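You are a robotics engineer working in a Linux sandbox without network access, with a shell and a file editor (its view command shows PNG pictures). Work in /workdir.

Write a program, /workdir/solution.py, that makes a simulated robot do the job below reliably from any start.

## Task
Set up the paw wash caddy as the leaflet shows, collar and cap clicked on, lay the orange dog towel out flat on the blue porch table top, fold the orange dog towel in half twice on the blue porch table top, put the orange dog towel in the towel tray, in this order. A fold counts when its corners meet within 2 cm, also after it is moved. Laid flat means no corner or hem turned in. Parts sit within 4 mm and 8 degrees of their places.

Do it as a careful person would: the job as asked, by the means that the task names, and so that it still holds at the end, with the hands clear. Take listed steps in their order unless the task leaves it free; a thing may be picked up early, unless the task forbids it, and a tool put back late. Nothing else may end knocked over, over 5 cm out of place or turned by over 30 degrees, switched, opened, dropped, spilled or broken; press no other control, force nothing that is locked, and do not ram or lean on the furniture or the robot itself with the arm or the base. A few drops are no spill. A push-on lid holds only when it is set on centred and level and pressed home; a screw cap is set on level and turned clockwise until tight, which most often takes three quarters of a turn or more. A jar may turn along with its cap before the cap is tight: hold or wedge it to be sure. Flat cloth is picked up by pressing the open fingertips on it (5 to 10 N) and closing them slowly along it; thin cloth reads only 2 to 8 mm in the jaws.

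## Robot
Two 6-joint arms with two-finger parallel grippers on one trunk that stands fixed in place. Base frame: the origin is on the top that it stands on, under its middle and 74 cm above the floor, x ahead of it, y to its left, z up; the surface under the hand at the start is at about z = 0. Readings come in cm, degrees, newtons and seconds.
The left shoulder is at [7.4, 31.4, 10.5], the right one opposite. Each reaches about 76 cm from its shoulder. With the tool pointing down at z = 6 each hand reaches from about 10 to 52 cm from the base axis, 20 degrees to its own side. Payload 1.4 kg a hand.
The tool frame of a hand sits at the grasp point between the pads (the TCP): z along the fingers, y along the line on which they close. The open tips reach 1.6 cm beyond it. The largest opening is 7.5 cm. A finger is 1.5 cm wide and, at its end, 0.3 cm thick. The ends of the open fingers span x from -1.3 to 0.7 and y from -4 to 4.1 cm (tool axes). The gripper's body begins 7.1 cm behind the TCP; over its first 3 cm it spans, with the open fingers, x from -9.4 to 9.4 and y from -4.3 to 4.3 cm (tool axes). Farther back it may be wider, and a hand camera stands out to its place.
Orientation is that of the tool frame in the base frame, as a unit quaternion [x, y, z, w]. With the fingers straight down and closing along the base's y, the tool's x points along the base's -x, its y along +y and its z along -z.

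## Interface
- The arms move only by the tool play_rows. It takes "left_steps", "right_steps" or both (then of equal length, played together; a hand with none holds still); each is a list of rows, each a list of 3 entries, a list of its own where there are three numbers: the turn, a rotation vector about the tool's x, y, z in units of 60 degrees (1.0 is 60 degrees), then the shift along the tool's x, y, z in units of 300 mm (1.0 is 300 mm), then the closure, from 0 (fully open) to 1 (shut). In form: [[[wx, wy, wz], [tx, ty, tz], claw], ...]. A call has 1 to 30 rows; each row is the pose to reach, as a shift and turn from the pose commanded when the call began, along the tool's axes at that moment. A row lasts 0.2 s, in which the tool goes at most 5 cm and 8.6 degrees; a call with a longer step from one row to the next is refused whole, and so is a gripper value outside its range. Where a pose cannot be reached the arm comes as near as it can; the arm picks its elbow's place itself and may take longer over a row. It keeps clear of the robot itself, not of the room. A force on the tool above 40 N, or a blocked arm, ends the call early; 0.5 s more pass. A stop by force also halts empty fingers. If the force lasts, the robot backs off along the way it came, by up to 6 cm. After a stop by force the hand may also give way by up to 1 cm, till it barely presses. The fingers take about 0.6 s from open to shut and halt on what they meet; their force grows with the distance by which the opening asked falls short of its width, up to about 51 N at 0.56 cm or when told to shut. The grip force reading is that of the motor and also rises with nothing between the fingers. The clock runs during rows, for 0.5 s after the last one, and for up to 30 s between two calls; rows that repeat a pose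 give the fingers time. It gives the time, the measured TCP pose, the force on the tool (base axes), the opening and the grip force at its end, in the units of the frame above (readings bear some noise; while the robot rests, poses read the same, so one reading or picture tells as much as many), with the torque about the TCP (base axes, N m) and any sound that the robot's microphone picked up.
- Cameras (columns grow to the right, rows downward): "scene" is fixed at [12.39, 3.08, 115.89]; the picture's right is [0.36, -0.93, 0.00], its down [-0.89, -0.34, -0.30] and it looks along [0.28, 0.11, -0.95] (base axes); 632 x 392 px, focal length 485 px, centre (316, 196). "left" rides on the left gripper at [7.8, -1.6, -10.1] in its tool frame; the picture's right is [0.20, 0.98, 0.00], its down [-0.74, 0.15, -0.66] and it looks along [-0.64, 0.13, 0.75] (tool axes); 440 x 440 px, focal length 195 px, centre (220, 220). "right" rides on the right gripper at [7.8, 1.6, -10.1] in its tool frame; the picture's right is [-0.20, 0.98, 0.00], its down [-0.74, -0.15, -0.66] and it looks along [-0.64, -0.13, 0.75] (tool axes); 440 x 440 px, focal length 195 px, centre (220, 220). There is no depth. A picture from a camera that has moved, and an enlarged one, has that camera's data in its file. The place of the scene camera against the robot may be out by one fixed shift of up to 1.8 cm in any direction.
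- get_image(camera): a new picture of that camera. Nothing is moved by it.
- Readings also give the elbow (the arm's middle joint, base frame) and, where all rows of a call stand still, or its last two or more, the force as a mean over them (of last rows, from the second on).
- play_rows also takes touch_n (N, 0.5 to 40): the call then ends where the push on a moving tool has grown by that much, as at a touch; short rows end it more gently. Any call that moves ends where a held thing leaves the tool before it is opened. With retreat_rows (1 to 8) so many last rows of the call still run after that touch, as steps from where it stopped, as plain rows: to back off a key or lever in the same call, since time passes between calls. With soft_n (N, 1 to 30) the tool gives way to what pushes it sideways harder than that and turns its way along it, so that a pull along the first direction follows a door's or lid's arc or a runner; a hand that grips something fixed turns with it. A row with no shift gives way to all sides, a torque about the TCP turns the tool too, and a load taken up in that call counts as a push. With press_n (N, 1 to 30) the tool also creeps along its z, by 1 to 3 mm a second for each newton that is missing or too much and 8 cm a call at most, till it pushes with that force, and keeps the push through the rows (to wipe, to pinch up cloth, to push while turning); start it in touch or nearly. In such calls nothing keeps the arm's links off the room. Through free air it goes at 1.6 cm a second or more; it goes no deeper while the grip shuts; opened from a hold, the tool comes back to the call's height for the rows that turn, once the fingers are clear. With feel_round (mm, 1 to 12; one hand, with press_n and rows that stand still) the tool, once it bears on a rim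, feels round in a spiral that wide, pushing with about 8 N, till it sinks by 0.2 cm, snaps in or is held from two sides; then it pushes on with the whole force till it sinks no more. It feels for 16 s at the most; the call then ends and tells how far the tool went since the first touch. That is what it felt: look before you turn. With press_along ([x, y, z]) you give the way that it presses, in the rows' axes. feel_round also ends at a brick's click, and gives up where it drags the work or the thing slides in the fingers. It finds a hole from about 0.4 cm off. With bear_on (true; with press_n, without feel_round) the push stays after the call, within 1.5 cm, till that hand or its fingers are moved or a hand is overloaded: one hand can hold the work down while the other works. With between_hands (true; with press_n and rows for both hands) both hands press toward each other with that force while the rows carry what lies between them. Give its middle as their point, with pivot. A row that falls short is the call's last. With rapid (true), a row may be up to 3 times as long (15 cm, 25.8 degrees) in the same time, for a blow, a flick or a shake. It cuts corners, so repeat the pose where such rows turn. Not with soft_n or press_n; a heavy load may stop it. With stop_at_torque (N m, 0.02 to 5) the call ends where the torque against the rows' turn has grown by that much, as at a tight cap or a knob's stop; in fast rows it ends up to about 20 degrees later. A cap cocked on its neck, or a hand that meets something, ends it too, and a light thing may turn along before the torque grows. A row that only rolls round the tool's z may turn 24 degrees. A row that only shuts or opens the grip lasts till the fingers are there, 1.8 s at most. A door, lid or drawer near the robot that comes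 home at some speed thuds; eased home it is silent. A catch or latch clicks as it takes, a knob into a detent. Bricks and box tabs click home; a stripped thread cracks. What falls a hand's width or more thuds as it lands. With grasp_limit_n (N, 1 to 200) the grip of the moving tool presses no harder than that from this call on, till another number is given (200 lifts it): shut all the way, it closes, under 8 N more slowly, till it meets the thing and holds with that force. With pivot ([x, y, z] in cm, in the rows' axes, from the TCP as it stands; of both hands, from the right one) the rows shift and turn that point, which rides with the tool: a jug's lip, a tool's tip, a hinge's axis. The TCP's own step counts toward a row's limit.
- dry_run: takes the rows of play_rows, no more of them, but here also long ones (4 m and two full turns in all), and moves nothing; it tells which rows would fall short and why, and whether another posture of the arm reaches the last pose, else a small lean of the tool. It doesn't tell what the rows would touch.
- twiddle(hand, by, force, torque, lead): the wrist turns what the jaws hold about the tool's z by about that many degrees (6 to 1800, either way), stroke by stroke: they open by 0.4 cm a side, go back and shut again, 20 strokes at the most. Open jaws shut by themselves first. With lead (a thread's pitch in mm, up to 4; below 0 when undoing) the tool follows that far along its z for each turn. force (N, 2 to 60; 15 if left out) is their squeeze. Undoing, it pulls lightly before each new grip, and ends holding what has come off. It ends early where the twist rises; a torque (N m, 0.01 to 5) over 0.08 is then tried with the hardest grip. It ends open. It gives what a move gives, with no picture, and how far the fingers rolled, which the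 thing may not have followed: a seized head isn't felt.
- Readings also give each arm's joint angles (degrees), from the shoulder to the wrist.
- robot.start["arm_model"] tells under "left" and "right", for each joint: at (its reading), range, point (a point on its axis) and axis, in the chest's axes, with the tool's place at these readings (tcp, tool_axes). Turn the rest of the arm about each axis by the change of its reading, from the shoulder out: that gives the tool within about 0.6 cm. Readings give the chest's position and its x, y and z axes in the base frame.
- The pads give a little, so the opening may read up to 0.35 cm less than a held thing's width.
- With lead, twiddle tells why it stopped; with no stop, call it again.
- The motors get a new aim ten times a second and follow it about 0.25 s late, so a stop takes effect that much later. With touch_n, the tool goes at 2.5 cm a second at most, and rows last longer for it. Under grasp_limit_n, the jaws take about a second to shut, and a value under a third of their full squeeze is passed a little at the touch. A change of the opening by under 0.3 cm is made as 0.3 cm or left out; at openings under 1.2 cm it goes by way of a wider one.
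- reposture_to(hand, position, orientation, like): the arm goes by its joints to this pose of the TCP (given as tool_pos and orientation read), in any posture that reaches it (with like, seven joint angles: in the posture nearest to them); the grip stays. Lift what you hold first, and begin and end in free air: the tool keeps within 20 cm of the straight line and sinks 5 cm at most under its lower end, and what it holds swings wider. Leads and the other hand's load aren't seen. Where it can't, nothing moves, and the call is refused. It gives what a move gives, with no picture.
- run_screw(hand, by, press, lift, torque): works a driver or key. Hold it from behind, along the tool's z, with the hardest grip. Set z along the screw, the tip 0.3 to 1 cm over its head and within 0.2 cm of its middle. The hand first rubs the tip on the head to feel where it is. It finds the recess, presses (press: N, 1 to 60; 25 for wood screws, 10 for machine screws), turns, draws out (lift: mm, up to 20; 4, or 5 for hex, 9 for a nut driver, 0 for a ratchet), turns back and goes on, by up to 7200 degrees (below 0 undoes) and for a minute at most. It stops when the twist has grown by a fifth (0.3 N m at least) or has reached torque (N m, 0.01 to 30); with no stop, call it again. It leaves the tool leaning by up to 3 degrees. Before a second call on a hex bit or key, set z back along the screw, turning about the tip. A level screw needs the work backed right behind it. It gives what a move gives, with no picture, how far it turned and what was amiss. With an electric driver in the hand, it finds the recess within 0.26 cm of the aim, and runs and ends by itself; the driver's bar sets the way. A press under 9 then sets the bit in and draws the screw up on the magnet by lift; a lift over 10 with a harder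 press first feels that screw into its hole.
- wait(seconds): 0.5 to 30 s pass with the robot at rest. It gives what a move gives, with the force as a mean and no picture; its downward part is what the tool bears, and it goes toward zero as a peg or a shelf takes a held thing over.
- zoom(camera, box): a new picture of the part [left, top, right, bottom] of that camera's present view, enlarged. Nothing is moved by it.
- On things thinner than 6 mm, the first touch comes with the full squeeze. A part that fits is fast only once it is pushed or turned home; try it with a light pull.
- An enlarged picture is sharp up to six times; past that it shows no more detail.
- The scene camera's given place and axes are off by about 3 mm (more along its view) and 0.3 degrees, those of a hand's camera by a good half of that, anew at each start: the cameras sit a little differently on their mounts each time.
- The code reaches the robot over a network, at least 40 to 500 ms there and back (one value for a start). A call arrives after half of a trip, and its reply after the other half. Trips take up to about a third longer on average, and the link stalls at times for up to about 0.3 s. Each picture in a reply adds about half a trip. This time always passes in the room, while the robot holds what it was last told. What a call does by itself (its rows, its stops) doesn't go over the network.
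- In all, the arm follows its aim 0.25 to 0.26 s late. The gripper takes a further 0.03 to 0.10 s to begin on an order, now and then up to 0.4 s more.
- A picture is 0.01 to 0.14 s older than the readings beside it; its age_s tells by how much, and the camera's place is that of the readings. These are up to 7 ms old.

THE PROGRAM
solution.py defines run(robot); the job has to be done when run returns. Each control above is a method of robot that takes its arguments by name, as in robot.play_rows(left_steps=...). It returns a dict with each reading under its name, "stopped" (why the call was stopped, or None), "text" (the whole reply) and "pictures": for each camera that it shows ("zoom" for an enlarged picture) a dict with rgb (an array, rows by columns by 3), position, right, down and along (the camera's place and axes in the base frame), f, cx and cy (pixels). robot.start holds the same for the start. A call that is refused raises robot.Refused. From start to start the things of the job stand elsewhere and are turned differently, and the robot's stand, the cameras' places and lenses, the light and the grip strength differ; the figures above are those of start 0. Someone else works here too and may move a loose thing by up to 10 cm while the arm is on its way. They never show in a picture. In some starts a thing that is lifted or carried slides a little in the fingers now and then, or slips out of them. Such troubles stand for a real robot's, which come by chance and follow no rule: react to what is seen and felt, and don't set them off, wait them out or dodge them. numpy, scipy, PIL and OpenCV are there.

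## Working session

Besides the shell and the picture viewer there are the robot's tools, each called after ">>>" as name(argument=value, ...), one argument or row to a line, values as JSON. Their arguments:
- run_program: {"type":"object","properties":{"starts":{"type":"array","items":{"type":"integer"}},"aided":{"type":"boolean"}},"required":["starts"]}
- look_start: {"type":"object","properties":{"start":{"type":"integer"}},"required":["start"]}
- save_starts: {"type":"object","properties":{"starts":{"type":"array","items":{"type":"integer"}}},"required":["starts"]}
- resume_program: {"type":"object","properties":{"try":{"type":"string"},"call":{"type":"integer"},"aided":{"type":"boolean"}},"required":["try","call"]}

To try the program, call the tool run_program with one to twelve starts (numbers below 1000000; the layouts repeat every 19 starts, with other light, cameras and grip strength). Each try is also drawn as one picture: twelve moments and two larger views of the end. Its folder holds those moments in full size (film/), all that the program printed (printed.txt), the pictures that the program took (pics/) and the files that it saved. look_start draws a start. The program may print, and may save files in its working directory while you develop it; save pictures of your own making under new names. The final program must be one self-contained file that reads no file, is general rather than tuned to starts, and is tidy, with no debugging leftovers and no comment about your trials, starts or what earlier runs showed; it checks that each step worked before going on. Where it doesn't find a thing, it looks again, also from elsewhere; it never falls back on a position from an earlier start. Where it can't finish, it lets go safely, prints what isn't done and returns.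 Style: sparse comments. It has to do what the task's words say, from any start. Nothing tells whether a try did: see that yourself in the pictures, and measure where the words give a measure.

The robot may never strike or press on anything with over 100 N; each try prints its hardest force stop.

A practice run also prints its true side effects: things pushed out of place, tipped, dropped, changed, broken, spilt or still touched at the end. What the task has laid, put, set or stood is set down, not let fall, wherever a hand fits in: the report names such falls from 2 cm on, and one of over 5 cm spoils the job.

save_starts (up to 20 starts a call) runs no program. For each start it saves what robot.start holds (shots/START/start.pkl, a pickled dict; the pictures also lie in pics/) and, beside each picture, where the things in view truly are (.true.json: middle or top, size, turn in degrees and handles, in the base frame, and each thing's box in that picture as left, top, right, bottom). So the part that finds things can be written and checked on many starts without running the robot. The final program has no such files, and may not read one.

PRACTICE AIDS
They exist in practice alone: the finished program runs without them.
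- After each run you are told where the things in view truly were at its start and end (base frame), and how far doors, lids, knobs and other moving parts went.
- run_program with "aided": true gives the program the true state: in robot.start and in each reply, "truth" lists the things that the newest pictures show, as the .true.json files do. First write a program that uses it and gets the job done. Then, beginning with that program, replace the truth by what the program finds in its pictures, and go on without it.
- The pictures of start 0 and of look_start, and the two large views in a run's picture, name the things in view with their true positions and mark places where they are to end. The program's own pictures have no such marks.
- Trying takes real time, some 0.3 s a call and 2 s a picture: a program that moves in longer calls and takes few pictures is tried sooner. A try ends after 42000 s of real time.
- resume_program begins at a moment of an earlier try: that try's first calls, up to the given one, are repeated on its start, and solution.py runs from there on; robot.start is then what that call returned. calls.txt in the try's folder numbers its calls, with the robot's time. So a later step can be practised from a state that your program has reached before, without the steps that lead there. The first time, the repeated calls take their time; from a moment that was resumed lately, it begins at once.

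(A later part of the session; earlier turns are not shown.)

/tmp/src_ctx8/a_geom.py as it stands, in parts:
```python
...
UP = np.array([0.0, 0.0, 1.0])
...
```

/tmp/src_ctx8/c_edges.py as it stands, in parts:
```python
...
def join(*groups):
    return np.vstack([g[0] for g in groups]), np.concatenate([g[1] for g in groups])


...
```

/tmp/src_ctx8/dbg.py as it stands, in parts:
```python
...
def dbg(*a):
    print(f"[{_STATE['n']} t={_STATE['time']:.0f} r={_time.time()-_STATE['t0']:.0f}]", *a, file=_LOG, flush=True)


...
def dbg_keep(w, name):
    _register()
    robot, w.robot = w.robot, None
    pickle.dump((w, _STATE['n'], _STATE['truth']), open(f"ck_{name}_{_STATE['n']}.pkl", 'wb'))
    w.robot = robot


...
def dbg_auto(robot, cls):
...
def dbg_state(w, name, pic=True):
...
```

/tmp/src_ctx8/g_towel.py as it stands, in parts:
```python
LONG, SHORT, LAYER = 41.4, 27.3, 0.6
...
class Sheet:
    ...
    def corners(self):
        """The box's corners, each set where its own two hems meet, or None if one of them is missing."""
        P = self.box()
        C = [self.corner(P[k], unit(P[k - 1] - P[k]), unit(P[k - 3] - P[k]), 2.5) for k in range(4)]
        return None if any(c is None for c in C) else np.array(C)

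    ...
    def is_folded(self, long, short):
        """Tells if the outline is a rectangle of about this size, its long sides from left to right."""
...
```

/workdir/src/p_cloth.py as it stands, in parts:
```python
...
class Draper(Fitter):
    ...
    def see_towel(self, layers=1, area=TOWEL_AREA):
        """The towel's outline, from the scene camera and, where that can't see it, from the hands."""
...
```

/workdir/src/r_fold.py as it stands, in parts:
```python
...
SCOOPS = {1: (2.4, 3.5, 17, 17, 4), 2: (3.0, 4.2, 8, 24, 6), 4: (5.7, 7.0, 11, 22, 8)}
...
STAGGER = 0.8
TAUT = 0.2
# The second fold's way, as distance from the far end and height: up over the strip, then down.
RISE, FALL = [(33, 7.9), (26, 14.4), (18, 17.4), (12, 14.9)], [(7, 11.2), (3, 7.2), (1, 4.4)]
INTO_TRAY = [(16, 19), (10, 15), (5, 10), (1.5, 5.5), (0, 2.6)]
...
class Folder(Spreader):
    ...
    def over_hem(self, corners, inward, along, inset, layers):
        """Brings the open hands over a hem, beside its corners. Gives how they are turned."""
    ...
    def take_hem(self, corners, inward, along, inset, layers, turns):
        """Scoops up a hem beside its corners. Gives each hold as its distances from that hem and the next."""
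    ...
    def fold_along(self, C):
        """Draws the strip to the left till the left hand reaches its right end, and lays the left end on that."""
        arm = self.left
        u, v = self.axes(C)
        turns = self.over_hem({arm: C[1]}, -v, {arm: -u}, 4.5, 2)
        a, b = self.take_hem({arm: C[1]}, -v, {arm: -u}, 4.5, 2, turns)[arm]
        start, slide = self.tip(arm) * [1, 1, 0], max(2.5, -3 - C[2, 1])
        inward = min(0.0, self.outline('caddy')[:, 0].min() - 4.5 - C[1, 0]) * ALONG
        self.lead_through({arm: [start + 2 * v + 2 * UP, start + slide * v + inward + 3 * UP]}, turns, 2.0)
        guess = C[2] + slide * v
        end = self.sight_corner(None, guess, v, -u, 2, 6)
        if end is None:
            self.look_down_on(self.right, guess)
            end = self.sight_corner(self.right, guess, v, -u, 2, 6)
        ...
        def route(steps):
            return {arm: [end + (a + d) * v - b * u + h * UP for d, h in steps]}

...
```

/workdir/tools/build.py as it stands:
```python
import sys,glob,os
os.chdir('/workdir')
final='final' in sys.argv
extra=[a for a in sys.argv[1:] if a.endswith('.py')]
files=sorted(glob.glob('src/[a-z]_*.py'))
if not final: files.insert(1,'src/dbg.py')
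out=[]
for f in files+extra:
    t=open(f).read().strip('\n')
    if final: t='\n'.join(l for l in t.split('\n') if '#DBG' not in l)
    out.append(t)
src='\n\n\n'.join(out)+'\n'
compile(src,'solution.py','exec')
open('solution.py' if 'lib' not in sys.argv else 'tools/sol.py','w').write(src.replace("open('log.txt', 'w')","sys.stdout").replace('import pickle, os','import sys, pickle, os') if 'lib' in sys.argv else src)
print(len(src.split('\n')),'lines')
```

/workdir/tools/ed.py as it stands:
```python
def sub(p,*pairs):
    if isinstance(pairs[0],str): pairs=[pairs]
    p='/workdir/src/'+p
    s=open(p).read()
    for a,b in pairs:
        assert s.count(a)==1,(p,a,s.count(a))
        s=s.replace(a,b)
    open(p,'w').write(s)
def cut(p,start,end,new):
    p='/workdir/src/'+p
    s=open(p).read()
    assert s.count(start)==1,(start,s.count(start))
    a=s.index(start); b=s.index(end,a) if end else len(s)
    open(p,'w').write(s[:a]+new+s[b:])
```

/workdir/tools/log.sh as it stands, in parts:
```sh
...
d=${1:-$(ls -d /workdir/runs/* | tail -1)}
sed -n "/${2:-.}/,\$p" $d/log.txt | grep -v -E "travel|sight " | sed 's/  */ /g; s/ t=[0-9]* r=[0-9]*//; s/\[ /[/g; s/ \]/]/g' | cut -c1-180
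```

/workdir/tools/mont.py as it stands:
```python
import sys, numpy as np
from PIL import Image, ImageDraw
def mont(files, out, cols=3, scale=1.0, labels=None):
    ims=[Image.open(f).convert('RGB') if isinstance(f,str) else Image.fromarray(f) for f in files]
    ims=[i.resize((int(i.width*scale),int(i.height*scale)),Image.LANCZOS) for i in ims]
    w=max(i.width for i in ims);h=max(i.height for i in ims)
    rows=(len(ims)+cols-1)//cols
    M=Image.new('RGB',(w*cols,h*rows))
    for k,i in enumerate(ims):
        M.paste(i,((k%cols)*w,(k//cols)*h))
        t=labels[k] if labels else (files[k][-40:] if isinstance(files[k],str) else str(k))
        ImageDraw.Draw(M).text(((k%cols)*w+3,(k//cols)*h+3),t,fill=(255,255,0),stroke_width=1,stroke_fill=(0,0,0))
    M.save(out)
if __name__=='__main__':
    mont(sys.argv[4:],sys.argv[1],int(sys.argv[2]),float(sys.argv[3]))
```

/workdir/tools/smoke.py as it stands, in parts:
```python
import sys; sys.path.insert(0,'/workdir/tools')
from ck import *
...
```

View /workdir/v/a.png

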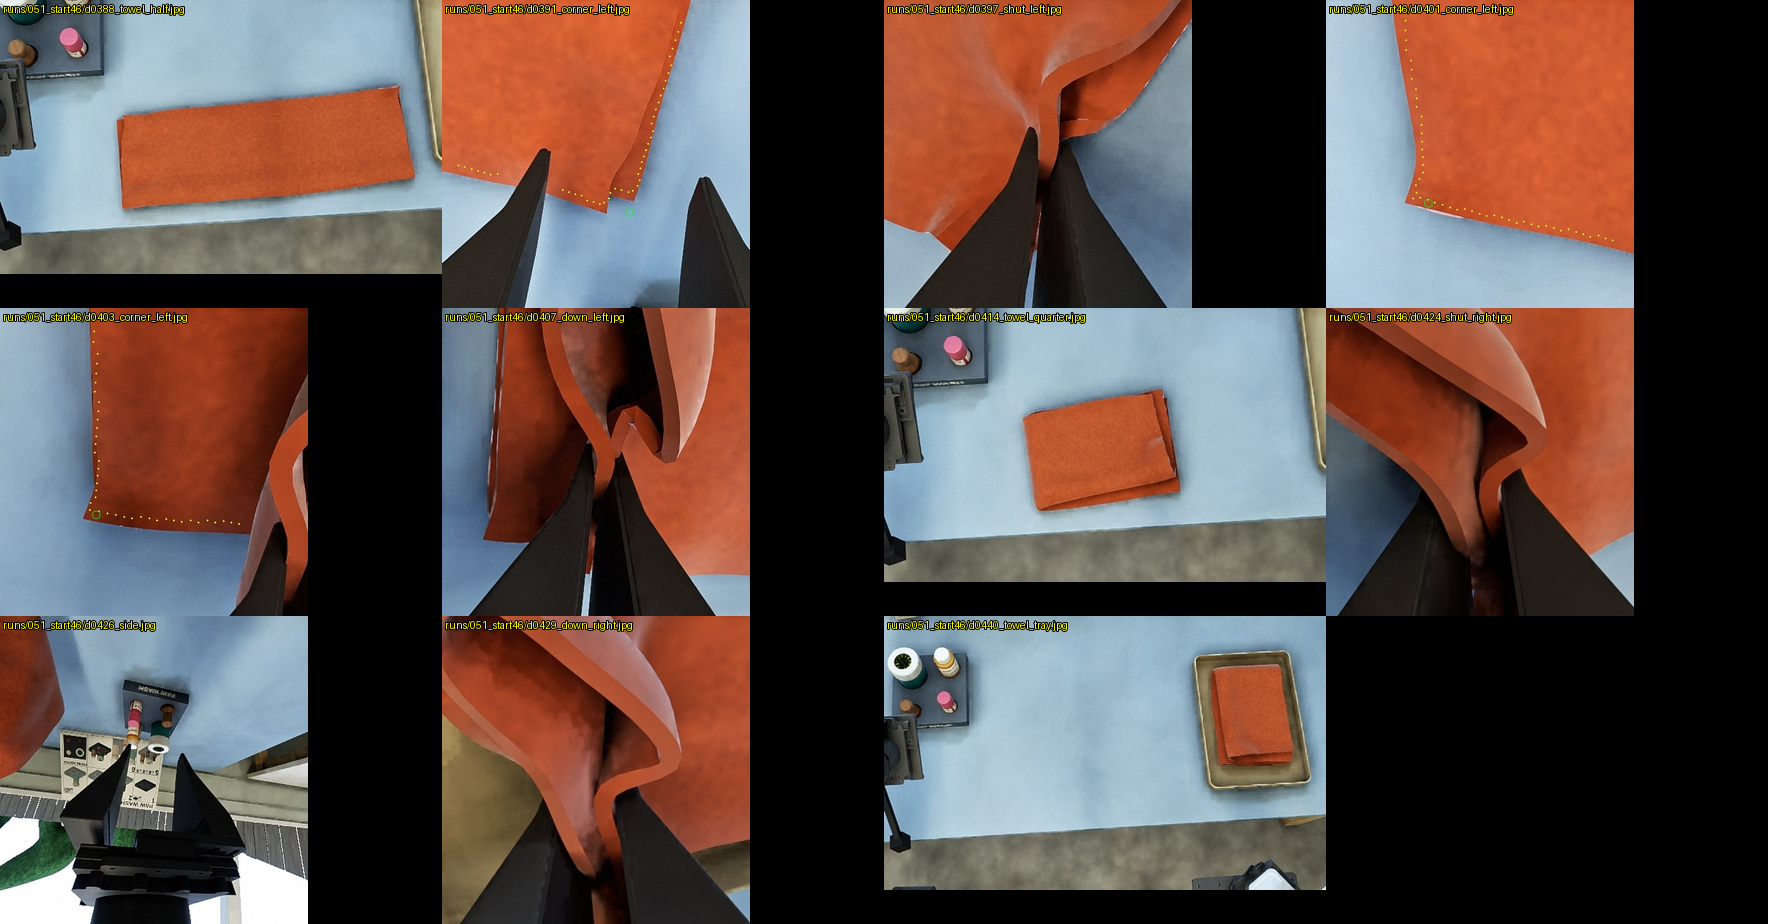

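```bash
cd /workdir && cat > /tmp/e2.py <<'E'
import sys; sys.path.insert(0,'/workdir/tools')
from ed import *
sub('r_fold.py',('''        turns = self.over_hem({arm: C[1]}, -v, {arm: -u}, 4.5, 2)
        a, b = self.take_hem({arm: C[1]}, -v, {arm: -u}, 4.5, 2, turns)[arm]''','''        turns = self.over_hem({arm: C[1]}, -v, {arm: -u}, INSET, 2)
        a, b = self.take_hem({arm: C[1]}, -v, {arm: -u}, INSET, 2, turns)[arm]'''),
('end + (a + d) * v - b * u + h * UP','end + (a + d - OVER[1]) * v - (b + OVER[0]) * u + h * UP'),
('TAUT = 0.2\n','TAUT = 0.2\nINSET, OVER = 3.0, (0.4, 0.9)\n'))
E
python3 /tmp/e2.py && cat > /tmp/exp.py <<'EOF'
def run(robot):
    L=open('/workdir/queue.txt').read().splitlines(); open('/workdir/queue.txt','w').write('\n'.join(L[1:])); exec(L[0],globals())
    w=dbg_auto(robot,Folder); dbg('PARAMS',L[0])
    s=w.see_towel(2); w.fold_along(s.corners())
    s=w.see_towel(4); dbg_state(w,'quarter'); dbg_keep(w,'quarter'); s.is_folded(LONG/2,SHORT/2)
EOF
python3 tools/build.py /tmp/exp.py; cat > queue.txt <<'E'
INSET=2.5
INSET=2.5; SCOOPS[2]=(2.6,3.7,12,32,6)
INSET=4.5; SCOOPS[2]=(2.6,3.7,12,32,6)
E
cat > tools/q.sh <<'E'
#!/bin/bash
# q.sh N: short summary of the last N runs + montage
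cd /workdir; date; F=""
for R in $(ls runs | tail -$1); do echo "== $R"; grep -hE "${2:-PARAMS|grip|a_eff|A-B|FAILED|reply|TOWEL quarter|folded}" runs/$R/log.txt | sed 's/^\[[^]]*\] *//' | cut -c1-200; F="$F $(ls runs/$R/d*.jpg | grep -E "${3:-shut|down|towel_quarter}")"; done
python3 tools/mont.py v/a.png ${4:-6} ${5:-0.5} $F
E
chmod +x tools/q.sh
```

```text
2475 lines
```

>>> resume_program(
  try="047_start46",
  call=384,
  aided=true,
)

```text
start 46: the program ran to its end; ended at 559 s after 29 calls; force stops 0; side effects: none; picture: runs/052_start46/film.png
truly, at the start (base frame, cm): paw washer middle [29.6, 36.6, 4.1], turned 116.0 degrees; paw soap middle [26.7, 13.5, 5.0], turned -80.0 degrees; paw balm stick middle [53.1, 17.7, 3.8], turned 39.0 degrees; mud brush middle [54.9, 43.9, 3.5], turned 88.0 degrees; bristle liner middle [32.2, 25.1, 4.5], turned 146.0 degrees; splash collar middle [46.8, 47.0, 1.4], turned -30.0 degrees; balm cap middle [34.8, 51.2, 1.1], turned 0.0 degrees; orange dog towel middle [40.7, -4.8, 2.3], its own corners [[45.6, -6.3, 0.3], [50.5, 3.1, 0.3], [45.6, -3.2, 4.6], [35.5, -21.3, 1.9]], 26% lying open; blue porch table top top [57.5, 0.0, 0.0], turned -180.0 degrees; tray top [40.0, -35.0, 0.4], turned -90.0 degrees; towel tray middle [40.0, -35.0, 1.5], turned -90.0 degrees; paw wash caddy middle [50.0, 29.5, 1.5], turned -90.0 degrees
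truly, at the end (base frame, cm): paw washer middle [53.1, 32.8, 4.6], turned 105.0 degrees; paw soap middle [54.1, 25.4, 5.5], turned -46.0 degrees; paw balm stick middle [45.8, 25.3, 4.3], turned 39.0 degrees; mud brush middle [45.2, 33.0, 4.0], turned 76.0 degrees; bristle liner middle [53.1, 32.9, 5.4], turned 162.0 degrees; splash collar middle [53.1, 32.8, 8.9], turned -19.0 degrees; balm cap middle [45.8, 25.3, 7.5], turned -43.0 degrees; orange dog towel middle [31.8, 4.9, 1.2], its own corners [[38.9, -3.2, 2.4], [39.2, -5.1, 1.7], [39.1, -4.5, 0.9], [38.9, -4.4, 0.3]], 27% lying open; blue porch table top top [57.5, 0.0, 0.0], turned -180.0 degrees; tray top [40.0, -35.0, 0.4], turned -90.0 degrees; towel tray middle [40.0, -35.0, 1.5], turned -90.0 degrees; paw wash caddy middle [50.0, 29.5, 1.5], turned -90.0 degrees
```

```bash
cd /workdir && cat queue.txt; tools/q.sh 1
```

```text
INSET=2.5; SCOOPS[2]=(2.6,3.7,12,32,6)
INSET=4.5; SCOOPS[2]=(2.6,3.7,12,32,6)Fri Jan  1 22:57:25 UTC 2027
== 052_start46
PARAMS INSET=2.5
grip 0.46
a 2.87837560338335 a_eff 2.7020059190384416 b 2.5211364961721188 0.45
TOWEL quarter [[38.9, -3.2, 2.4], [39.2, -5.1, 1.7], [39.1, -4.5, 0.9], [38.9, -4.4, 0.3]] top 3.1
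A-B [-0.3  1.9] D-C [-0.2  0.1] B-C [ 0.1 -0.6] A-D [0.  1.2] max 1.92
folded? [[23.6, 15.3], [37.1, 16.5], [38.9, -4.5], [25.3, -5.0]] [-0.35 -0.11  0.4  -0.03] 1.033 ledge 1.5
```

>>> resume_program(
  try="047_start46",
  call=384,
  aided=true,
)

```text
start 46: the program ran to its end; ended at 560 s after 29 calls; force stops 0; side effects: none; picture: runs/053_start46/film.png
truly, at the start (base frame, cm): paw washer middle [29.6, 36.6, 4.1], turned 116.0 degrees; paw soap middle [26.7, 13.5, 5.0], turned -80.0 degrees; paw balm stick middle [53.1, 17.7, 3.8], turned 39.0 degrees; mud brush middle [54.9, 43.9, 3.5], turned 88.0 degrees; bristle liner middle [32.2, 25.1, 4.5], turned 146.0 degrees; splash collar middle [46.8, 47.0, 1.4], turned -30.0 degrees; balm cap middle [34.8, 51.2, 1.1], turned 0.0 degrees; orange dog towel middle [40.7, -4.8, 2.3], its own corners [[45.6, -6.3, 0.3], [50.5, 3.1, 0.3], [45.6, -3.2, 4.6], [35.5, -21.3, 1.9]], 26% lying open; blue porch table top top [57.5, 0.0, 0.0], turned -180.0 degrees; tray top [40.0, -35.0, 0.4], turned -90.0 degrees; towel tray middle [40.0, -35.0, 1.5], turned -90.0 degrees; paw wash caddy middle [50.0, 29.5, 1.5], turned -90.0 degrees
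truly, at the end (base frame, cm): paw washer middle [53.1, 32.8, 4.6], turned 105.0 degrees; paw soap middle [54.1, 25.4, 5.5], turned -46.0 degrees; paw balm stick middle [45.8, 25.3, 4.3], turned 39.0 degrees; mud brush middle [45.2, 33.0, 4.0], turned 76.0 degrees; bristle liner middle [53.1, 32.9, 5.4], turned 162.0 degrees; splash collar middle [53.1, 32.8, 8.9], turned -19.0 degrees; balm cap middle [45.8, 25.3, 7.5], turned -43.0 degrees; orange dog towel middle [33.2, 5.0, 1.4], its own corners [[40.0, -3.2, 2.6], [40.5, -5.3, 2.1], [40.3, -4.6, 0.9], [40.0, -4.4, 0.3]], 27% lying open; blue porch table top top [57.5, 0.0, 0.0], turned -180.0 degrees; tray top [40.0, -35.0, 0.4], turned -90.0 degrees; towel tray middle [40.0, -35.0, 1.5], turned -90.0 degrees; paw wash caddy middle [50.0, 29.5, 1.5], turned -90.0 degrees
```

>>> resume_program(
  try="047_start46",
  call=384,
  aided=true,
)

```text
start 46: the program ran to its end; ended at 560 s after 29 calls; force stops 0; side effects: none; picture: runs/054_start46/film.png
truly, at the start (base frame, cm): paw washer middle [29.6, 36.6, 4.1], turned 116.0 degrees; paw soap middle [26.7, 13.5, 5.0], turned -80.0 degrees; paw balm stick middle [53.1, 17.7, 3.8], turned 39.0 degrees; mud brush middle [54.9, 43.9, 3.5], turned 88.0 degrees; bristle liner middle [32.2, 25.1, 4.5], turned 146.0 degrees; splash collar middle [46.8, 47.0, 1.4], turned -30.0 degrees; balm cap middle [34.8, 51.2, 1.1], turned 0.0 degrees; orange dog towel middle [40.7, -4.8, 2.3], its own corners [[45.6, -6.3, 0.3], [50.5, 3.1, 0.3], [45.6, -3.2, 4.6], [35.5, -21.3, 1.9]], 26% lying open; blue porch table top top [57.5, 0.0, 0.0], turned -180.0 degrees; tray top [40.0, -35.0, 0.4], turned -90.0 degrees; towel tray middle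 [40.0, -35.0, 1.5], turned -90.0 degrees; paw wash caddy middle [50.0, 29.5, 1.5], turned -90.0 degrees
truly, at the end (base frame, cm): paw washer middle [53.1, 32.8, 4.6], turned 105.0 degrees; paw soap middle [54.1, 25.4, 5.5], turned -46.0 degrees; paw balm stick middle [45.8, 25.3, 4.3], turned 39.0 degrees; mud brush middle [45.2, 33.0, 4.0], turned 76.0 degrees; bristle liner middle [53.1, 32.9, 5.4], turned 162.0 degrees; splash collar middle [53.1, 32.8, 8.9], turned -19.0 degrees; balm cap middle [45.8, 25.3, 7.5], turned -43.0 degrees; orange dog towel middle [31.6, 4.6, 1.1], its own corners [[38.8, -3.4, 2.4], [39.5, -5.2, 1.4], [38.9, -4.9, 0.9], [38.6, -4.8, 0.3]], 27% lying open; blue porch table top top [57.5, 0.0, 0.0], turned -180.0 degrees; tray top [40.0, -35.0, 0.4], turned -90.0 degrees; towel tray middle [40.0, -35.0, 1.5], turned -90.0 degrees; paw wash caddy middle [50.0, 29.5, 1.5], turned -90.0 degrees
```

```bash
cd /workdir && tools/q.sh 3 "PARAMS|grip|a_eff|A-B|FAILED|reply|TOWEL|folded" "shut|down|towel_quarter" 3 0.7
```

```text
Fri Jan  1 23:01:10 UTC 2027
== 052_start46
PARAMS INSET=2.5
grip 0.46
TOWEL shut [[34.9, 17.8, 0.4], [35.8, 18.4, 2.0], [38.0, -21.1, 1.4], [37.9, -20.9, 0.4]] top 2.3
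TOWEL drag [[34.1, 35.1, 3.0], [35.0, 35.2, 4.7], [39.1, -4.3, 1.4], [38.9, -4.1, 0.4]] top 4.8
a 2.87837560338335 a_eff 2.7020059190384416 b 2.5211364961721188 0.45
TOWEL down [[38.2, -1.9, 2.6], [39.0, -2.2, 4.1], [39.0, -4.7, 0.9], [38.8, -4.5, 0.3]] top 6.2
TOWEL quarter [[38.9, -3.2, 2.4], [39.2, -5.1, 1.7], [39.1, -4.5, 0.9], [38.9, -4.4, 0.3]] top 3.1
A-B [-0.3  1.9] D-C [-0.2  0.1] B-C [ 0.1 -0.6] A-D [0.  1.2] max 1.92
folded? [[23.6, 15.3], [37.1, 16.5], [38.9, -4.5], [25.3, -5.0]] [-0.35 -0.11  0.4  -0.03] 1.033 ledge 1.5
== 053_start46
PARAMS INSET=2.5; SCOOPS[2]=(2.6,3.7,12,32,6)
grip 0.43
TOWEL shut [[35.4, 17.9, 0.4], [35.7, 18.8, 2.3], [38.1, -20.8, 1.4], [37.9, -20.4, 0.4]] top 2.4
TOWEL drag [[34.5, 35.3, 2.5], [34.8, 35.5, 4.6], [40.4, -4.4, 1.4], [40.2, -4.2, 0.4]] top 4.6
a 2.5199986394564187 a_eff 2.3247518048642775 b 2.446989350864717 0.43
TOWEL down [[39.8, -1.9, 2.3], [40.2, -2.4, 4.3], [40.3, -4.9, 0.9], [40.0, -4.7, 0.3]] top 5.0
TOWEL quarter [[40.0, -3.2, 2.6], [40.5, -5.3, 2.1], [40.3, -4.6, 0.9], [40.0, -4.4, 0.3]] top 5.3
A-B [-0.5  2.1] D-C [-0.3  0.2] B-C [ 0.2 -0.7] A-D [0.  1.2] max 2.16
folded? [[24.3, 14.6], [37.8, 16.3], [40.3, -4.6], [26.6, -5.6]] [-0.35 -0.01  0.38  0.04] 1.023 ledge 6.3
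== 054_start46
PARAMS INSET=4.5; SCOOPS[2]=(2.6,3.7,12,32,6)
grip 0.48
TOWEL shut [[34.7, 19.8, 0.3], [36.0, 19.0, 1.9], [37.9, -20.8, 1.4], [37.8, -20.6, 0.4]] top 2.5
TOWEL drag [[34.2, 36.6, 2.5], [35.2, 35.4, 4.4], [38.7, -4.3, 1.4], [38.5, -4.2, 0.4]] top 4.9
a 2.4968349114189623 a_eff 2.6638836200974083 b 4.4587459131014455 0.43
TOWEL down [[38.1, -2.2, 3.6], [38.9, -3.2, 4.3], [38.9, -5.0, 0.9], [38.6, -4.8, 0.3]] top 4.5
TOWEL quarter [[38.8, -3.4, 2.4], [39.5, -5.2, 1.4], [38.9, -4.9, 0.9], [38.6, -4.8, 0.3]] top 3.6
A-B [-0.7  1.8] D-C [-0.3  0.1] B-C [ 0.6 -0.3] A-D [0.2 1.4] max 1.93
folded? [[23.1, 14.6], [36.4, 16.4], [39.2, -4.7], [25.0, -5.2]] [-0.8  -0.17  0.56  0.48] 1.027 ledge 2.0
```

View /workdir/v/a.png

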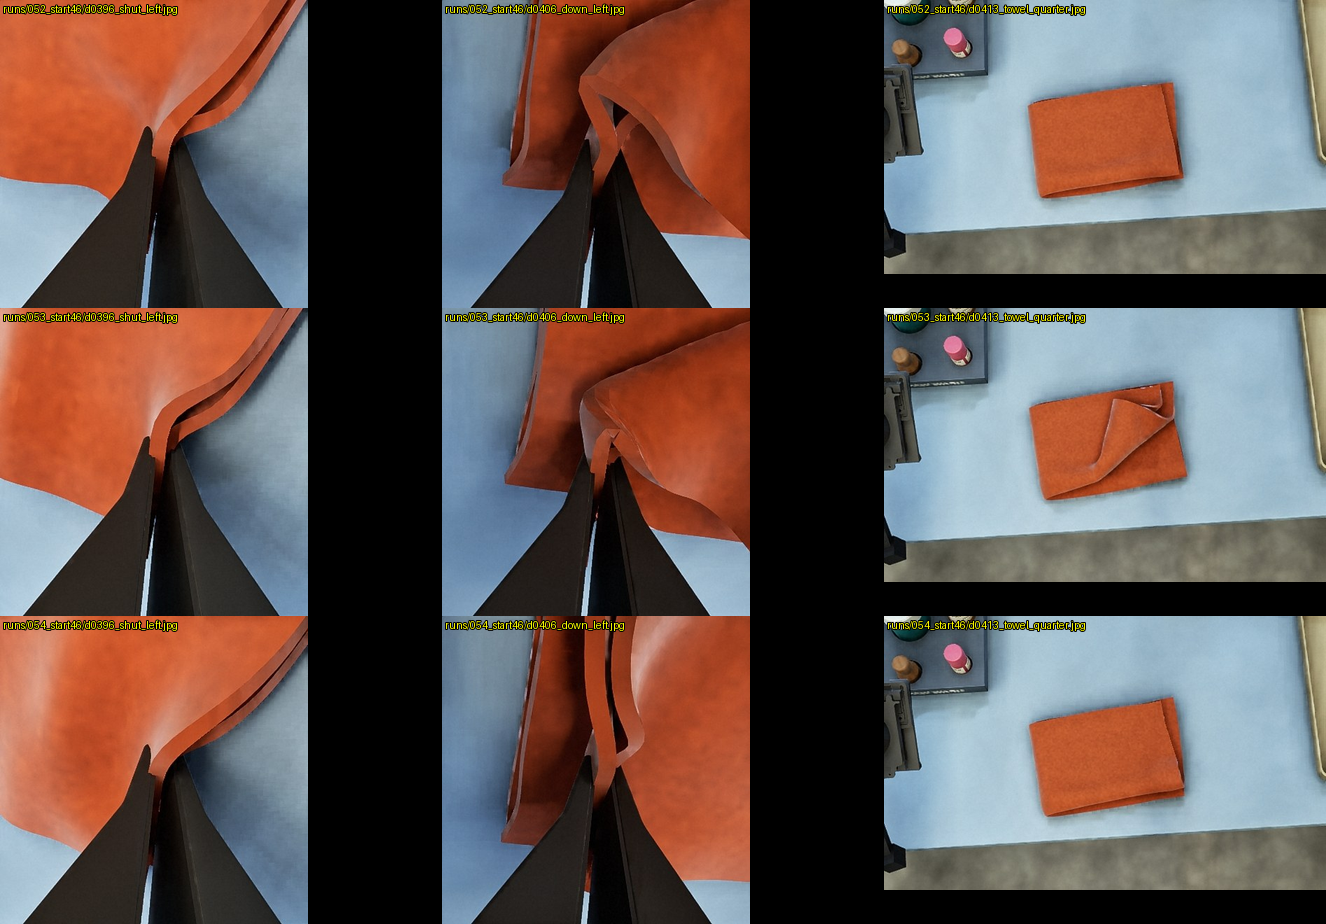

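```bash
cd /workdir && awk '/^\[47[5-9]|^\[4[89][0-9]|^\[50[0-9]|^\[510/' runs/043_start46/log.txt | grep -v travel | sed 's/ t=[0-9]* r=[0-9]*//' | cut -c1-200; awk '/^\[39[7-9]|^\[4[0-2][0-9]|^\[43[0-2]/' runs/043_start55/log.txt | grep -v travel | sed 's/ t=[0-9]* r=[0-9]*//' | cut -c1-200; python3 tools/mont.py v/a.png 6 0.55 $(ls runs/043_start46/d04[89]*left.jpg runs/043_start46/d050*left.jpg runs/043_start46/d0510*  runs/043_start55/d04[0-2]*left.jpg runs/043_start55/d0432* | grep -v d048[0-4] | grep -v d040[0-5])
```

```text
[477] towel [[27.4, -22.2, 0.3], [54.1, -22.2, 0.4], [52.6, 18.5, 0.3], [25.9, 18.8, 0.4]] open 0.97 top 1.1
[477] flat? [[25.8, 19.2], [52.6, 19.3], [54.3, -21.8], [27.4, -21.9]] [-0.49 -0.42 -0.35 -0.21] 0.29 0.65 0.982
[478] TOWEL flat [[27.4, -22.2, 0.3], [54.1, -22.2, 0.4], [52.6, 18.5, 0.3], [25.9, 18.8, 0.4]] top 1.1
[482] corner left [25.82 19.15] [-0.34  0.13] tip [26.29 17.01  1.8 ]
[483] corner right [ 27.43 -21.86] [-0.2 -0. ] tip [ 27.6  -19.61   1.6 ]
[486] pressed [-0.05  0.02  0.87  7.8 ] [-0.24 -0.08  0.93  8.8 ]
[487] shut [-0.38  0.24  0.12  0.24 51.5 ] [-0.87 -0.22  0.05  0.27 51.  ]
[488] grip 0.27 0.25
[488] holds [2.35 2.37] [2.16 2.33]
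[490] TOWEL shut [[28.9, -22.1, 0.6], [54.2, -22.3, 0.5], [52.7, 18.4, 0.3], [27.2, 19.2, 1.4]] top 1.6
[492] corner left [37.41 20.34] [0.11 0.55] tip [21.35 17.4  13.44]
[493] corner right [ 39.06 -21.03] [1.08 0.72] tip [ 22.84 -19.39  13.06]
[495] corner left [37.52 20.89] [-0.29  0.04] tip [31.82 17.49  8.93]
[496] corner right [ 40.14 -20.31] [ 0.06 -0.1 ] tip [ 35.11 -19.36   8.79]
[498] corner left [37.23 20.93] [-0.42  0.1 ] tip [34.89 17.73  3.89]
[499] corner right [ 40.19 -20.4 ] [-0.18  0.17] tip [ 38.65 -19.35   3.91]
[500] placed [-0.18  0.12 -0.15] [-0.38 -0.08 -0.39]
[501] placed [-0.24  0.02 -0.39] [-0.38 -0.08 -0.21]
[503] TOWEL down [[39.5, -21.5, 1.7], [39.8, -20.7, 0.3], [37.3, 20.2, 0.3], [35.0, 19.5, 2.5]] top 3.3
[509] towel [[39.7, -21.4, 1.2], [39.5, -20.6, 0.3], [37.4, 20.2, 0.3], [39.8, 19.4, 0.3]] open 0.52 top 2.0
[510] TOWEL half [[39.7, -21.4, 1.2], [39.5, -20.6, 0.3], [37.4, 20.2, 0.3], [39.8, 19.4, 0.3]] top 2.0
[510]    A-B [ 0.2 -0.8] D-C [ 2.4 -0.8]
[510] folded? [[25.1, 20.6], [39.4, 20.2], [39.3, -21.0], [25.8, -20.8]] [ 0.07  0.68 -0.24 -0.14] 1.02 ledge 0.4
[399] towel [[25.3, 18.9, 1.1], [52.5, 18.8, 0.4], [53.0, -21.8, 0.3], [26.0, -22.4, 0.3]] open 1.0 top 1.1
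[399] flat? [[25.8, 19.1], [53.1, 18.9], [53.5, -22.2], [26.6, -22.5]] [-0.4  -0.02 -0.27  0.22] 0.43 0.71 1.012
[400] TOWEL flat [[25.3, 18.9, 1.1], [52.5, 18.8, 0.4], [53.0, -21.8, 0.3], [26.0, -22.4, 0.3]] top 1.1
[404] corner left [25.81 19.15] [-0.32  0.09] tip [26.52 16.72  1.86]
[406] corner right [ 26.65 -22.46] [-0.87 -0.24] tip [ 27.   -20.11   1.75]
[409] pressed [-0.13 -0.05  1.09  9.9 ] [-0.28 -0.1   1.31 13.4 ]
[410] shut [-0.25 -0.17  0.58  0.38 24.7 ] [-0.58 -0.24  0.37  0.22 53.3 ]
[411] grip 0.27 0.16
[411] holds [2.27 2.44] [2.12 2.31]
[413] TOWEL shut [[27.8, 18.6, 1.0], [52.2, 18.9, 0.4], [52.5, -22.1, 0.3], [27.2, -22.1, 1.4]] top 2.0
[415] corner left [38.43 19.56] [1.09 0.03] tip [22.49 17.06 13.11]
[416] corner right [ 39.07 -21.83] [1.41 0.25] tip [ 23.09 -19.96  13.14]
[418] corner left [39.52 19.6 ] [-0.79  0.08] tip [33.75 16.31  8.57]
[419] corner right [ 40.48 -21.58] [ 0.3 -0.1] tip [ 35.52 -20.57   8.93]
[421] corner left [38.73 19.67] [-0.3  0.1] tip [36.23 16.35  3.79]
[422] corner right [ 40.78 -21.68] [-0.53  0.03] tip [ 39.19 -20.61   3.77]
[423] placed [ 0.03  0.18 -0.62] [ 0.1  -0.06 -0.33]
[425] TOWEL down [[36.2, 18.2, 2.0], [38.3, 19.5, 0.4], [41.3, -20.4, 0.3], [39.3, -22.0, 2.3]] top 3.8
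[431] towel [[41.3, 17.7, 0.3], [39.3, 19.4, 0.4], [40.1, -21.2, 0.3], [40.0, -22.5, 1.6]] open 0.52 top 2.0
[432] TOWEL half [[41.3, 17.7, 0.3], [39.3, 19.4, 0.4], [40.1, -21.2, 0.3], [40.0, -22.5, 1.6]] top 2.0
[432]    A-B [ 2.  -1.7] D-C [-0.1 -1.3]
[432] folded? [[27.7, 19.5], [41.7, 19.4], [40.5, -22.7], [27.1, -22.2]] [ 0.31  0.31  0.73 -0.2 ] 1.015 ledge 0.5
```

View /workdir/v/a.png

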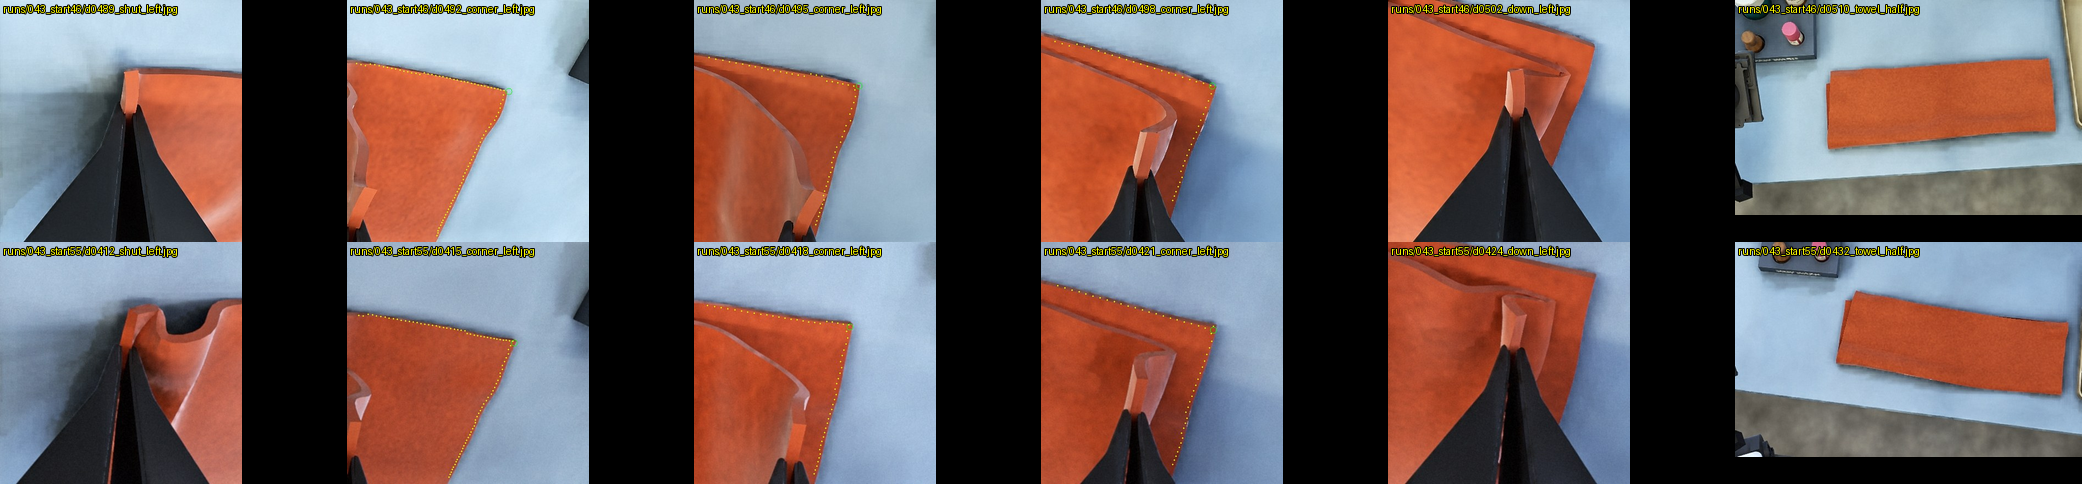

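```bash
cd /workdir; for f in runs/0{28,38,43}_*/log.txt; do grep -H "left the tool\|FAILED [a-z]* [at]" $f | awk -F'[][ ]' '{ if ($2+0 < 260) print }' | head -3 | sed 's/runs\///; s/\/log.txt//' | cut -c1-230; done; echo; sed -n '/^\[4[5-9] /,/^\[60 /p' runs/043_start41/log.txt | cut -c1-200 | head -30;  sed -n '/^\[8[5-9] /,/^\[104 /p' runs/043_start49/log.txt | cut -c1-200 | head -30
```

```text
038_start41:[94 t=131 r=159] FAILED liner the left hand cannot reach [54. 34. 19.]
038_start41:[103 t=148 r=183] FAILED liner the place for the liner is out of reach
038_start43:[197 t=239 r=345] FAILED balm a part was moved
038_start46:[234 t=297 r=432] FAILED balm the place for the balm is not where it was
043_start41:[58 t=84 r=108]    reply play_rows stopped in row 5 (left hand): the held thing left the tool; the commanded pose is now the measured one {'stopped in row 5 (left hand)': 'the held thing left the tool; the commanded po
043_start41:[58 t=84 r=108] FAILED washer the left hand was stopped on its way: stopped in row 5 (left hand): the held thing left the tool; the commanded pose is now the measured one
043_start41:[79 t=117 r=150] FAILED washer a part was moved
043_start43:[210 t=251 r=411] FAILED balm a part was moved
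043_start49:[60 t=86 r=108] FAILED washer the place for the washer is not where it was
043_start49:[102 t=144 r=202]    reply play_rows stopped in row 8 (left hand): the held thing left the tool; the commanded pose is now the measured one {'stopped in row 8 (left hand)': 'the held thing left the tool; the commanded 
043_start49:[102 t=144 r=202] FAILED liner the left hand was stopped on its way: stopped in row 8 (left hand): the held thing left the tool; the commanded pose is now the measured one
043_start52:[257 t=368 r=553] FAILED cap a part was moved
043_start54:[106 t=153 r=227] FAILED washer the washer does not go in
043_start54:[153 t=225 r=348] FAILED liner a part was moved
043_start54:[173 t=260 r=388] FAILED liner a part was moved
043_start55:[200 t=277 r=432] FAILED brush the place for the brush is not where it was
043_start55:[239 t=328 r=513] FAILED balm the place for the balm is not where it was
043_start55:[249 t=344 r=539] FAILED balm the place for the balm is not where it was

[45 t=64 r=76] scan washer [35.25 35.57  0.  ] 0.96
[45 t=64 r=76] scan liner [37.11 10.69  0.  ] 0.87
[45 t=64 r=77] scan collar [43.22 44.86  0.  ] 0.88
[45 t=64 r=81] scan soap [30.83 26.27  0.  ] 0.68
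[45 t=64 r=82] scan brush [26.62 38.98  0.  ] 0.83
[45 t=64 r=82] scan balm [34.85 19.4   0.  ] 0.83
[45 t=64 r=82] scan cap [27.63 31.79  0.  ] 0.93
[45 t=64 r=85] plan washer [ 2.44 28.   10.77]
[45 t=64 r=85] travel left [35.01 35.53 10.6 ] height None room 1.3 1.1
[47 t=72 r=91] see washer [-0.01 -0.06  0.02] 0.82 0.86
[53 t=78 r=99] see washer [-0.08  0.15 -0.04] 0.71 0.82
[53 t=78 r=99] at grasp [ 0.05 -0.11  0.08] 0.4816662648477712
[54 t=80 r=101] grip 5.5 5.6 35.7
[55 t=80 r=102] gripped [ 0.09 -0.17 -0.02] [-0.57  0.18] 0.8 -0.9 [-0.09  0.22 -0.04]
[57 t=81 r=105] held washer [ 0.06 -0.   -0.01] [-0.32  0.02] [0.66 0.67 0.67] true [ 0.15  0.21 -0.  ]
[57 t=81 r=105] travel left [53.67 33.74 10.86] height None room 1.1 0.9
[58 t=84 r=108]    reply play_rows stopped in row 5 (left hand): the held thing left the tool; the commanded pose is now the measured one {'stopped in row 5 (left hand)': 'the held thing left the tool
[58 t=84 r=108] FAILED washer the left hand was stopped on its way: stopped in row 5 (left hand): the held thing left the tool; the commanded pose is now the measured one
[62 t=88 r=113] travel left [10.4  46.43 22.  ] height None room 7.6 2.0
[64 t=92 r=117] moved? caddy 0.99
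[64 t=92 r=117] travel left [24.84 16.82 19.  ] height None room 6.9 2.0
[66 t=96 r=122] travel left [27.   30.01 19.  ] height None room 6.9 2.0
[68 t=99 r=124] travel left [23.62 44.79 19.  ] height None room 6.9 2.0
[70 t=101 r=127] travel left [36.81 44.38 19.  ] height None room 6.9 2.0
[72 t=103 r=129] travel left [37.95 18.38 19.  ] height None room 6.9 2.0
[74 t=106 r=132] travel left [10.4  46.43 22.  ] height None room 7.4 2.0
[77 t=110 r=138] scan washer [37.   42.25  0.  ] 0.76
[77 t=110 r=138] scan liner [37.13 10.68  0.  ] 0.88
[77 t=110 r=138] scan collar [44.37 48.44  0.  ] 0.84
[77 t=110 r=139] scan soap [30.79 26.31  0.  ] 0.7
[87 t=124 r=172] SEATED washer [-0.31  0.15  0.07] [ 1.34 -0.09] 0.89  [-0.04 -0.17  0.  ]
[87 t=124 r=174] plan liner [ 2.1  36.   21.32]
[87 t=124 r=175] travel left [22.85 27.22 12.1 ] height None room 2.3 2.0
[89 t=130 r=180] see liner [ 0.17  0.01 -0.02] 0.88 0.83
[95 t=135 r=188] see liner [-0.14  0.08  0.08] 0.9 0.82
[95 t=135 r=188] at grasp [-0.36 -0.13 -0.33] 1.6520921924076308
[97 t=137 r=191] see liner [ 0.01 -0.05  0.02] 0.88 0.83
[97 t=137 r=191] at grasp [ 0.01  0.06 -0.08] 0.2183879384048653
[98 t=140 r=193] grip 4.08 4.4 8.7
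[99 t=140 r=194] gripped [0.06 0.03 0.01] [-0.28  0.47] 0.91 3.7 [-0.03 -0.    0.04]
[101 t=141 r=198] held liner [ 0.09  0.01 -0.01] [-0.61 -0.1 ] [0.84 0.84 0.88] true [ 0.25 -0.06  0.09]
[101 t=141 r=198] travel left [52.91 33.21 19.26] height None room 1.3 1.1
[102 t=144 r=202]    reply play_rows stopped in row 8 (left hand): the held thing left the tool; the commanded pose is now the measured one {'stopped in row 8 (left hand)': 'the held thing left the to
[102 t=144 r=202] FAILED liner the left hand was stopped on its way: stopped in row 8 (left hand): the held thing left the tool; the commanded pose is now the measured one
[106 t=149 r=207] travel left [10.39 46.43 22.  ] height None room 7.9 2.0
[108 t=154 r=212] moved? caddy 1.0
[108 t=154 r=212] travel left [24.83 16.82 19.  ] height None room 6.9 2.0
[110 t=159 r=217] travel left [26.99 30.01 19.  ] height None room 6.7 2.0
[112 t=162 r=220] travel left [23.61 44.79 19.  ] height None room 6.5 2.0
[114 t=164 r=223] travel left [36.8  44.38 19.  ] height None room 6.8 2.0
[116 t=166 r=225] travel left [37.94 18.38 19.  ] height None room 6.5 2.0
[118 t=169 r=228] travel left [10.39 46.43 22.  ] height None room 7.8 2.0
[121 t=174 r=234] scan liner [18.33 31.7   0.  ] 0.68
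[121 t=174 r=234] scan collar [49.38 50.85  0.  ] 0.96
[121 t=174 r=236] scan soap [27.05 37.21  0.  ] 0.67
[121 t=174 r=236] scan brush [29.23 44.77  0.  ] 0.78
[121 t=174 r=236] scan balm [29.8   8.35  0.  ] 0.84
[121 t=174 r=236] scan cap [25.97 19.14  0.  ] 0.94
[121 t=174 r=238] plan liner [-5.05 36.   37.82]
[121 t=174 r=238] travel left [17.99 31.44 12.1 ] height None room 0.3 0.1
```

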